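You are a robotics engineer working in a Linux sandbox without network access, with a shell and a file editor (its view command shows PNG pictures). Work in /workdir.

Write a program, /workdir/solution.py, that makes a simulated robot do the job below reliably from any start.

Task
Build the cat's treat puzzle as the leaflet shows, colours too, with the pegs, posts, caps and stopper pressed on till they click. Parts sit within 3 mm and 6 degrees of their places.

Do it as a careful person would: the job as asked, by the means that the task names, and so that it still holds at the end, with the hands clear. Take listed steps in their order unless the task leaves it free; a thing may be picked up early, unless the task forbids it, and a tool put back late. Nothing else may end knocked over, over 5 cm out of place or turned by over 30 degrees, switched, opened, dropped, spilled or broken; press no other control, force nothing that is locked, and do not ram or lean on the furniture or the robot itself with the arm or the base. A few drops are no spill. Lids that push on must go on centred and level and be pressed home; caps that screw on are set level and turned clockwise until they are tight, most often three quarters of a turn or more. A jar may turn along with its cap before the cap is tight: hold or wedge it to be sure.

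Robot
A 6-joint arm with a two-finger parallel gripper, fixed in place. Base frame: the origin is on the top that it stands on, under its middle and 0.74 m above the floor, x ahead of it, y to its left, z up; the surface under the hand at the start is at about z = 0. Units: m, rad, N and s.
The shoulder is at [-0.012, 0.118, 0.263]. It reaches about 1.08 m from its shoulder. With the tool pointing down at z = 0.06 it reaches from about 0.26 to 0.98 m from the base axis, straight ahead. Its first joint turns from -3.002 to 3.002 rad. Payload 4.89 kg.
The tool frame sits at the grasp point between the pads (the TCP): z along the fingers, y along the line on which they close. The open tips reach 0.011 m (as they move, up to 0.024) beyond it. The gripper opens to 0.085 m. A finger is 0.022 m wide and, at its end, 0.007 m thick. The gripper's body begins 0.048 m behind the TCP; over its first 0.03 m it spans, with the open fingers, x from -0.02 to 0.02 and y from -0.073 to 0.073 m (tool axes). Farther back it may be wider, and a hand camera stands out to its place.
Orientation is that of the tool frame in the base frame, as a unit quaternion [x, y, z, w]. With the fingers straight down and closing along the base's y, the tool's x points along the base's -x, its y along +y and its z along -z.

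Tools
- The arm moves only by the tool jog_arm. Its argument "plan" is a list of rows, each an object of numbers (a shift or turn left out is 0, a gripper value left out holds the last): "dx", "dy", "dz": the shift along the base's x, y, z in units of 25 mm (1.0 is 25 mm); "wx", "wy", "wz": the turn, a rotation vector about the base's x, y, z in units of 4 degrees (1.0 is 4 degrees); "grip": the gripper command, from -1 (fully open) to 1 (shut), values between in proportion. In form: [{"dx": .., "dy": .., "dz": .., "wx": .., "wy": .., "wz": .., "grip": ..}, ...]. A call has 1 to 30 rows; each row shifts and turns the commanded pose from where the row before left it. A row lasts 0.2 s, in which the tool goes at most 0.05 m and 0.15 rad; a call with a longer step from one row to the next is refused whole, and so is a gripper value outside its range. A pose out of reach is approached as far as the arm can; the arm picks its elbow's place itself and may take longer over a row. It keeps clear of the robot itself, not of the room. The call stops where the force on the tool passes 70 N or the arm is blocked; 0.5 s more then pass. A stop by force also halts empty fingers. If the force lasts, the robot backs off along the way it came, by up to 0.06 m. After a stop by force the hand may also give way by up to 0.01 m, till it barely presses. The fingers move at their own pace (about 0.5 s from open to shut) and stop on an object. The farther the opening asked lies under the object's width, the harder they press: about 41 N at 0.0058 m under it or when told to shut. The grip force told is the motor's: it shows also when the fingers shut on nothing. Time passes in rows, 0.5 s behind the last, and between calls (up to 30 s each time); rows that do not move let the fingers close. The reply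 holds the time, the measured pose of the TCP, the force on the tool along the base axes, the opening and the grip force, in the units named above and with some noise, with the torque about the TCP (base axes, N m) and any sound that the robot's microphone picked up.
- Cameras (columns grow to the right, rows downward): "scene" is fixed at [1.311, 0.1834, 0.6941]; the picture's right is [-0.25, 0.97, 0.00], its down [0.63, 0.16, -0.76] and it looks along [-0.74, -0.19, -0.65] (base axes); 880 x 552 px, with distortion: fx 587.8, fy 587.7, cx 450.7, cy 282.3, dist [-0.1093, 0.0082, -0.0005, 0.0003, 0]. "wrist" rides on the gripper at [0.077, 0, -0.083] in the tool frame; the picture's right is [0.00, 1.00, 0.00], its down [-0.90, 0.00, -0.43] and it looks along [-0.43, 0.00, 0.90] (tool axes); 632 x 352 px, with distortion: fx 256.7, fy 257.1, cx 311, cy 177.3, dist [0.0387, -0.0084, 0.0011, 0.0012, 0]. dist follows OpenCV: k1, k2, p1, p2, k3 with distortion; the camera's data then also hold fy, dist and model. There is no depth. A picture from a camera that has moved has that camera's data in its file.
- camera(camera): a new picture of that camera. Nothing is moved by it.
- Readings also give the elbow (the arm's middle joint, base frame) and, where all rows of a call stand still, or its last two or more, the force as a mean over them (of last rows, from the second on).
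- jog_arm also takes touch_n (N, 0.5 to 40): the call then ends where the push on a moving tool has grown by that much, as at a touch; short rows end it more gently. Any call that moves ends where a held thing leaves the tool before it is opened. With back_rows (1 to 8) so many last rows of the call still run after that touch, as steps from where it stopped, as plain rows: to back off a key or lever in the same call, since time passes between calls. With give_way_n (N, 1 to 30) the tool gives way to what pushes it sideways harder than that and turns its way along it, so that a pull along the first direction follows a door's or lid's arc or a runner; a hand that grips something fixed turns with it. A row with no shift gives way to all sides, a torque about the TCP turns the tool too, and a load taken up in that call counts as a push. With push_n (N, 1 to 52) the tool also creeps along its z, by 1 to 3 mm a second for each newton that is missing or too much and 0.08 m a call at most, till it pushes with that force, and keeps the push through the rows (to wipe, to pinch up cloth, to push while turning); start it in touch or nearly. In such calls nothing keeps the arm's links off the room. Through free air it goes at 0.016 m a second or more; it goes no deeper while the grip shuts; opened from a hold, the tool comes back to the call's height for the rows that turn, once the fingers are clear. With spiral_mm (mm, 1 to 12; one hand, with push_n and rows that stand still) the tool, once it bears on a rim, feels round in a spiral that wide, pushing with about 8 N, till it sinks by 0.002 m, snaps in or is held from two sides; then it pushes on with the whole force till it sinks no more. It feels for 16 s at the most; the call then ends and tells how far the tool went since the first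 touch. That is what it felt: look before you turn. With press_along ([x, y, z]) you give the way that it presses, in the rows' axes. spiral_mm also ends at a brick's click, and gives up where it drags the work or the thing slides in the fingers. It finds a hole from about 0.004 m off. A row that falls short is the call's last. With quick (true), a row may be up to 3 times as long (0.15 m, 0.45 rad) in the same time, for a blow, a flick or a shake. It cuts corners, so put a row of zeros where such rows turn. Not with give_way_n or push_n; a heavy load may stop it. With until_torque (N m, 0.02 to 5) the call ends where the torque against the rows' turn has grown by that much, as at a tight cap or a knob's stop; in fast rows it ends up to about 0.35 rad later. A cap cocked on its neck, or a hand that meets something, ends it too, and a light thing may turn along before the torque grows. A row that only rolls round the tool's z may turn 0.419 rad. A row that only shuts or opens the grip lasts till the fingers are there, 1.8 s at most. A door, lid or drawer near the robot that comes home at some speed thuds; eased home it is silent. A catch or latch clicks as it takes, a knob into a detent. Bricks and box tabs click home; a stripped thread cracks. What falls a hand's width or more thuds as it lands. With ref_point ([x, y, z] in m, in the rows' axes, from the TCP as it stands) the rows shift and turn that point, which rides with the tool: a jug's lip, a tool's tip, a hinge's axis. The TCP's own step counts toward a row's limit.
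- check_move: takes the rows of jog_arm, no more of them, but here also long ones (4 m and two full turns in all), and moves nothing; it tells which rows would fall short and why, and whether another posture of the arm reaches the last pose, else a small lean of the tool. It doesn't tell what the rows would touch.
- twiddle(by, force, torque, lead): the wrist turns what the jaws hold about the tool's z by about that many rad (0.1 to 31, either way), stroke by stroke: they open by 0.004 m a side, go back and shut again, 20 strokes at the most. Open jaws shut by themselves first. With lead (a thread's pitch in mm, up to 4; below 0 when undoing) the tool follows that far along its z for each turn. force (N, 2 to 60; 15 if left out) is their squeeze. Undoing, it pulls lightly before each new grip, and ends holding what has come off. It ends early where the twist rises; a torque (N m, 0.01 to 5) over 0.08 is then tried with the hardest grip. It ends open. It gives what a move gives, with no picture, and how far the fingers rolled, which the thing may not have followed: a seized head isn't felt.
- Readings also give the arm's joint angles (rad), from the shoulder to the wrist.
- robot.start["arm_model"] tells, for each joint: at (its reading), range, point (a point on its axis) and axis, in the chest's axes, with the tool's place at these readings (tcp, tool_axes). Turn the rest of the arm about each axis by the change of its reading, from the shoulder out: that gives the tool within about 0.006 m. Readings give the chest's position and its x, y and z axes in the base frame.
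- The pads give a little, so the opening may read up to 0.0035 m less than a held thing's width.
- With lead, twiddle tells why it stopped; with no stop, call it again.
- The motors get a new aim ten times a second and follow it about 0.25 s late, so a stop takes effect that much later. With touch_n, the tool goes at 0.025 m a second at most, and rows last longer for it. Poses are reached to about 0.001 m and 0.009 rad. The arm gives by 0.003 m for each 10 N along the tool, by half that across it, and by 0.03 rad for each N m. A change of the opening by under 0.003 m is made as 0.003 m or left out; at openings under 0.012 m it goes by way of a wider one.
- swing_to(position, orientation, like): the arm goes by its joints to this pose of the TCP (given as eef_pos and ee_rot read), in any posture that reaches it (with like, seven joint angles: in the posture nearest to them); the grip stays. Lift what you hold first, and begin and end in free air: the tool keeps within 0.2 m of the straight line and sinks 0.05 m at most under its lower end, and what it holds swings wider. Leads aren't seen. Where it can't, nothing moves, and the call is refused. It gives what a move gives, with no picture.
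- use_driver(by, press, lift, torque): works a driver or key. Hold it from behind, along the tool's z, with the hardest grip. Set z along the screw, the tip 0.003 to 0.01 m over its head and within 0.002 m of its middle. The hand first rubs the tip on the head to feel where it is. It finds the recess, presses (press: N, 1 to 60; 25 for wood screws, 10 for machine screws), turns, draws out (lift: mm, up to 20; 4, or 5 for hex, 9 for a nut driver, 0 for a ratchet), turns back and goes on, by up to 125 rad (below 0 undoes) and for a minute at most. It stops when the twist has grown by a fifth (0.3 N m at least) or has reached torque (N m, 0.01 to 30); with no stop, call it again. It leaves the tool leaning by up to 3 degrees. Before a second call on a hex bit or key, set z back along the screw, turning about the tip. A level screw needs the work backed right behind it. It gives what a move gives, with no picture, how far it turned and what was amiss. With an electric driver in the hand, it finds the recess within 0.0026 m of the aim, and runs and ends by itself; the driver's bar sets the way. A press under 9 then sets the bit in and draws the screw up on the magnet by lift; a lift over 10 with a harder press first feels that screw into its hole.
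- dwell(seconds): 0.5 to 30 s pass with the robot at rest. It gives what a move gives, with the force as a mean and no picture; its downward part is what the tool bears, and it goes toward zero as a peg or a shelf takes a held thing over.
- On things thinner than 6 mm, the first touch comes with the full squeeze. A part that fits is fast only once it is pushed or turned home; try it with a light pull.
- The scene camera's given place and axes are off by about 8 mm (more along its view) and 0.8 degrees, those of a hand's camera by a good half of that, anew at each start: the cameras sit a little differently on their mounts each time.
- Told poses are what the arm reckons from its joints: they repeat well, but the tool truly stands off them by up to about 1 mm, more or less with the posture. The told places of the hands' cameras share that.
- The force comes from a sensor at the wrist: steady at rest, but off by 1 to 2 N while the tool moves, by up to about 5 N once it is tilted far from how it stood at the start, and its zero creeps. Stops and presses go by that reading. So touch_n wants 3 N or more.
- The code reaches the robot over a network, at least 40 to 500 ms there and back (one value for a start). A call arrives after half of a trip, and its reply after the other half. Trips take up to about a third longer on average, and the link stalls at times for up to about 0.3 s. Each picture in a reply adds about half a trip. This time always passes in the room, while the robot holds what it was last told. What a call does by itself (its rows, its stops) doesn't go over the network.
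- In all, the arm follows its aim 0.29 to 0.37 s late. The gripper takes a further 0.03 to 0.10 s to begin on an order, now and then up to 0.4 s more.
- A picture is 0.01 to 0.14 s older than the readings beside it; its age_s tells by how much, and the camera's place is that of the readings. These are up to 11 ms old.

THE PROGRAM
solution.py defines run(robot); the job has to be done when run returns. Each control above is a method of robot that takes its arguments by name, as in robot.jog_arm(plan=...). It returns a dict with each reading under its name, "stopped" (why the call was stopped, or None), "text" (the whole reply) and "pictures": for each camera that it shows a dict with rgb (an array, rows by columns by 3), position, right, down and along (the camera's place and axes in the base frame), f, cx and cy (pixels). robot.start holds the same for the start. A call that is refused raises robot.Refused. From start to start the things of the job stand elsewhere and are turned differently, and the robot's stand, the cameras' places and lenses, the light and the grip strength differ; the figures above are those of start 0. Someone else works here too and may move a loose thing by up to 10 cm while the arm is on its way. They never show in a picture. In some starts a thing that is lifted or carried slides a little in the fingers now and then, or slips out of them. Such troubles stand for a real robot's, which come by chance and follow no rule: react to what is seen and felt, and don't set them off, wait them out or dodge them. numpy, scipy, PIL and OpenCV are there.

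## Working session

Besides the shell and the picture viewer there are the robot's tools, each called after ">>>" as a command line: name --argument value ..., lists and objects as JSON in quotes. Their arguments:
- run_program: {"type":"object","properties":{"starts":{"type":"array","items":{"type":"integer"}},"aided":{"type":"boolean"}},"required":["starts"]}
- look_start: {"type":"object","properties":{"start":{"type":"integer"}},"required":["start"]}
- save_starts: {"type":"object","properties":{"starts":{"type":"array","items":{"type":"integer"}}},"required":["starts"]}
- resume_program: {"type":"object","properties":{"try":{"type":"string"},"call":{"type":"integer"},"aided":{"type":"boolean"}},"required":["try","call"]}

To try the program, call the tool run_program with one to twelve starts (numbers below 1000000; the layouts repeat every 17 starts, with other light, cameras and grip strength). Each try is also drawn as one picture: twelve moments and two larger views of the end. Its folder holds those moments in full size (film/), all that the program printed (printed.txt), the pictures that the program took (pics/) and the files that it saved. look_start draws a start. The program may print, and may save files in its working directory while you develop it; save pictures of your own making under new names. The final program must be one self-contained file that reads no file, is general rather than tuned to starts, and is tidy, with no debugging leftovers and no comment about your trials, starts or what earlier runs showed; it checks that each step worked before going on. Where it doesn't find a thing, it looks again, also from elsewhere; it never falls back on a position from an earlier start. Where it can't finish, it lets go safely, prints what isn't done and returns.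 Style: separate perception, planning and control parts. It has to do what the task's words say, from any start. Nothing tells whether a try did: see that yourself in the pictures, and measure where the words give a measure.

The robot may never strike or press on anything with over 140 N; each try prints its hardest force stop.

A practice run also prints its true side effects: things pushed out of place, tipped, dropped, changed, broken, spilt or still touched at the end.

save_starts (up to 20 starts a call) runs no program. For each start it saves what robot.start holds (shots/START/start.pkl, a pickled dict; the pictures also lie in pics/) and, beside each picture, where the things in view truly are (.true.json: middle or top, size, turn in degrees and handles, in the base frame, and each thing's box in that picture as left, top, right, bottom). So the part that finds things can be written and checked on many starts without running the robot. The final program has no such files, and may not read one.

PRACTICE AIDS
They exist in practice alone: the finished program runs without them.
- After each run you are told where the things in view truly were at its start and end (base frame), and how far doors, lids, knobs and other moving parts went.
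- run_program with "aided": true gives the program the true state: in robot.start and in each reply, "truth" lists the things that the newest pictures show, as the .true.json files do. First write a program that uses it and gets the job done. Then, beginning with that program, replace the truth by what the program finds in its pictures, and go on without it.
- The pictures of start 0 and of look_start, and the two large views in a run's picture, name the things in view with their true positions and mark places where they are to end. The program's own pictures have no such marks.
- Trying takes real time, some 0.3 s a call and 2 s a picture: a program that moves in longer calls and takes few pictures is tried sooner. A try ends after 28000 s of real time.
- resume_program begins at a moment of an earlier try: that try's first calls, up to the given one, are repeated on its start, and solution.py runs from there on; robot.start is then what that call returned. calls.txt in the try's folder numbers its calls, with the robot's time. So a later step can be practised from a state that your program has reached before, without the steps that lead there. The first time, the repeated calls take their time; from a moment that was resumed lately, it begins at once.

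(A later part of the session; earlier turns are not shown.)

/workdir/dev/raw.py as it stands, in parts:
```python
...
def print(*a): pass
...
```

View /workdir/dev/z.png

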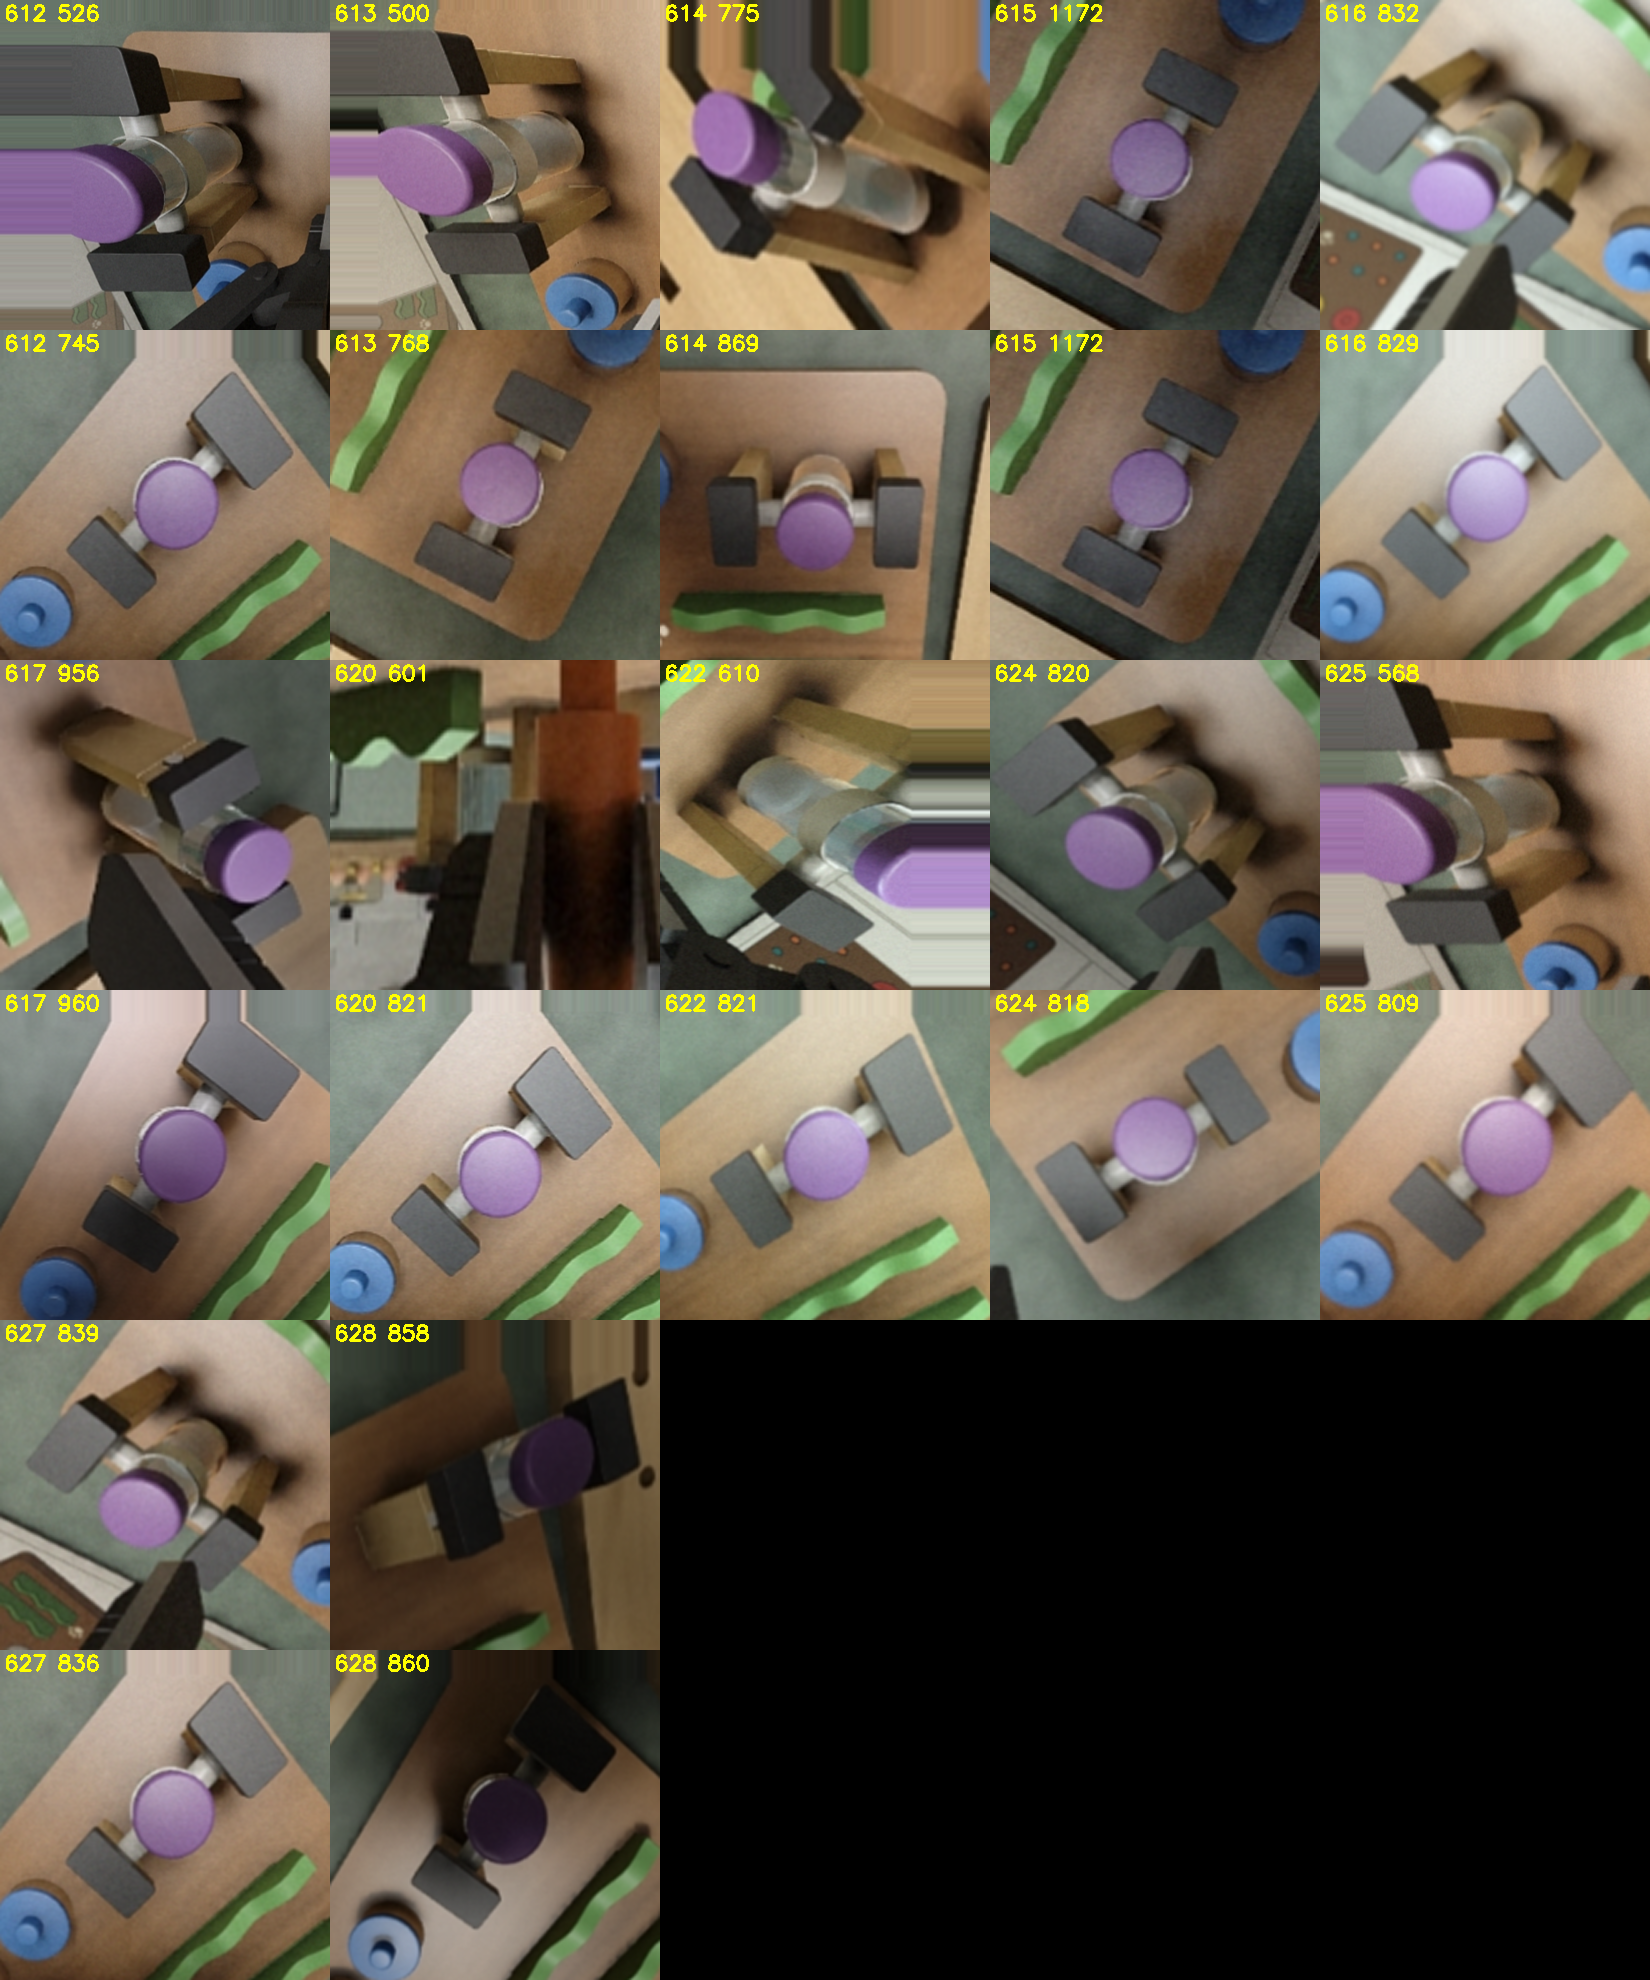

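View /workdir/runs/032_start615/film.png

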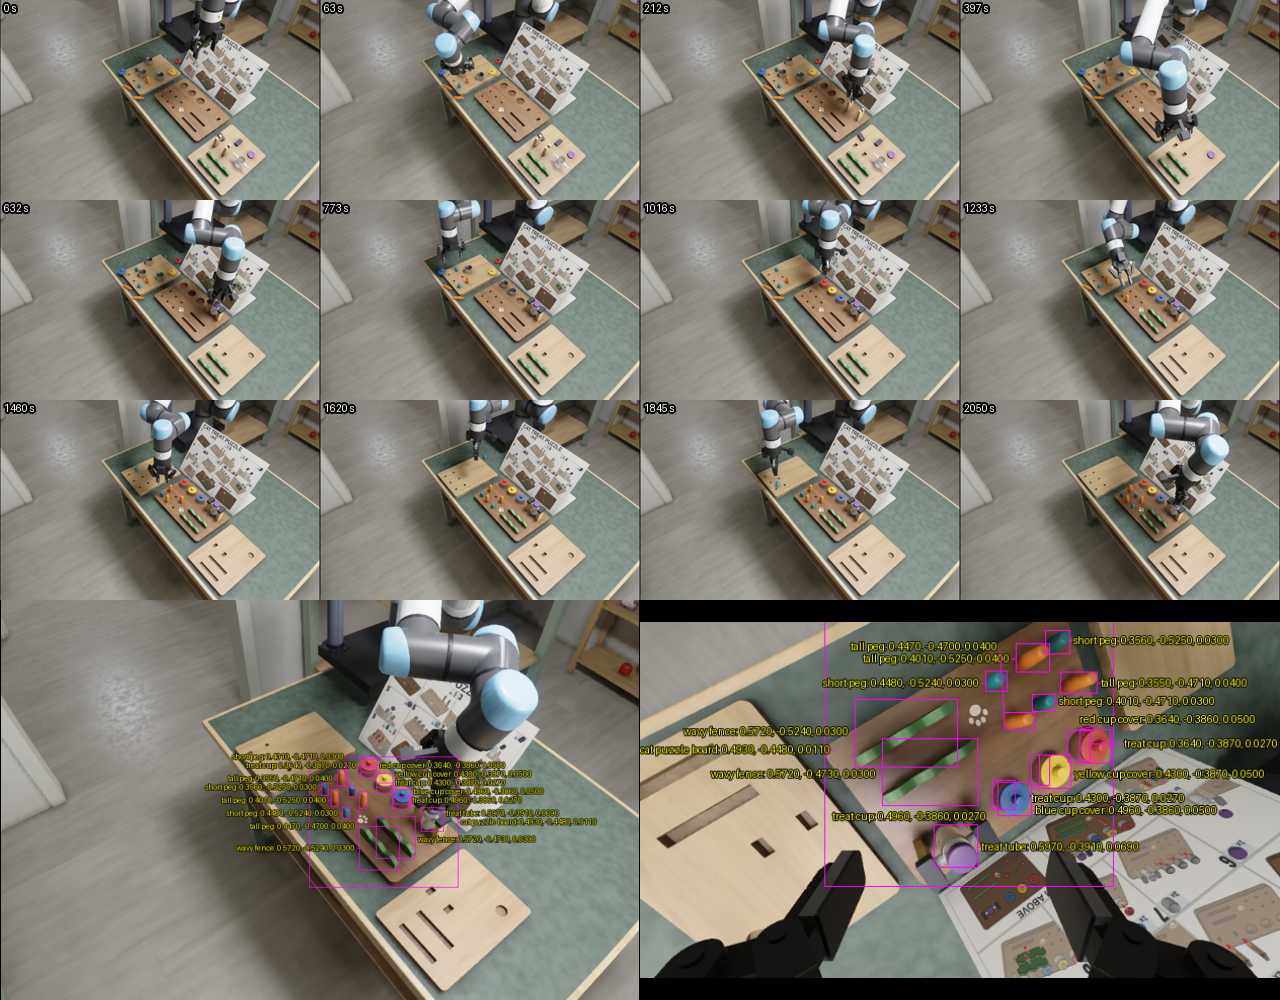

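```bash
cd /workdir && python - <<'EOF'
calls=[l.split() for l in open('runs/032_start622/calls.txt')]
t=0;line=''
for c in calls:
    d=float(c[1])-t;t=float(c[1])
    if c[3]=='camera':
        if int(c[0])>520 and line.count(' ')>4: print(line+f' CAM{c[0]}@{t:.0f}')
        line=''
    else: line+=f' {d:.1f}'+('c' if c[3]=='check_move' else '')
EOF
python dev/lint.py; grep -nE "open\(|pickle|truth|DEV|TODO|trial|\bstart [0-9]|layout" solution.py | head; grep -nE "^(import|from) " solution.py; grep -h "no click" runs/032_*/printed.txt | wc -l; head -20 solution.py
```

```text
 2.1 1.5 0.3c 2.0 3.5 1.3 CAM537@1091
 1.6 2.1 1.4 1.7 0.3c 5.0 5.2 5.4 1.6 1.3 CAM548@1117
 1.6 1.5 3.0 2.5 1.5 1.2 1.3 2.1 2.2 1.4 2.0 CAM560@1138
 3.9 0.3c 4.8 4.7 1.3 CAM577@1169
 2.1 1.7 1.3 0.4c 3.9 3.3 3.3 3.2 3.3 2.3 1.2 1.3 CAM590@1196
 1.7 1.5 2.8 2.5 2.5 1.4 1.3 1.3 2.2 2.1 CAM601@1216
 4.6 1.5 3.5 4.5 1.2 CAM614@1245
 2.2 1.4 1.3 0.4c 4.2 3.7 3.5 3.5 3.6 2.5 CAM625@1271
 1.8 2.3 2.1 2.6 2.5 2.5 2.4 1.7 1.3 1.2 2.3 CAM637@1294
 1.5 2.5 2.2 1.5 2.0 2.1 CAM649@1316
 2.6 1.6 1.3 4.7 3.6 CAM665@1345
 1.8 2.8 2.5 1.3 1.2 2.3 2.1 CAM673@1360
 2.3 1.7 1.3 4.9 6.1 1.7 1.3 CAM691@1396
 1.5 1.5 2.9 2.4 1.3 1.3 1.2 1.3 2.0 2.1 CAM702@1414
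 2.3 1.5 1.2 4.6 4.2 3.7 3.8 5.1 2.2 CAM722@1460
 1.8 3.0 2.5 2.5 1.4 1.3 1.3 1.2 2.1 2.1 CAM733@1479
 2.5 1.5 1.3 5.5 5.4 5.4 5.0 1.3 CAM752@1524
 1.5 1.5 2.6 2.5 2.4 2.5 1.7 1.3 1.2 1.3 2.1 2.1 1.4 2.0 CAM767@1550
undefined []
attrs []
unused ['run']
long []
6:import functools
7:import itertools
8:from dataclasses import dataclass, field
10:import cv2
11:import numpy as np
12:from scipy import ndimage
13:from scipy.spatial.transform import Rotation
0
"""Builds the cat's treat puzzle as its leaflet shows.

The file has five parts: geometry, models of the things, perception, planning and control.
Lengths are in metres unless they are multiplied by MM; poses are 4x4 matrices in the base frame.
"""
import functools
import itertools
from dataclasses import dataclass, field

import cv2
import numpy as np
from scipy import ndimage
from scipy.spatial.transform import Rotation

# ======================================================================================
# Geometry
# ======================================================================================

MM = 1e-3
DEG = np.pi / 180
```

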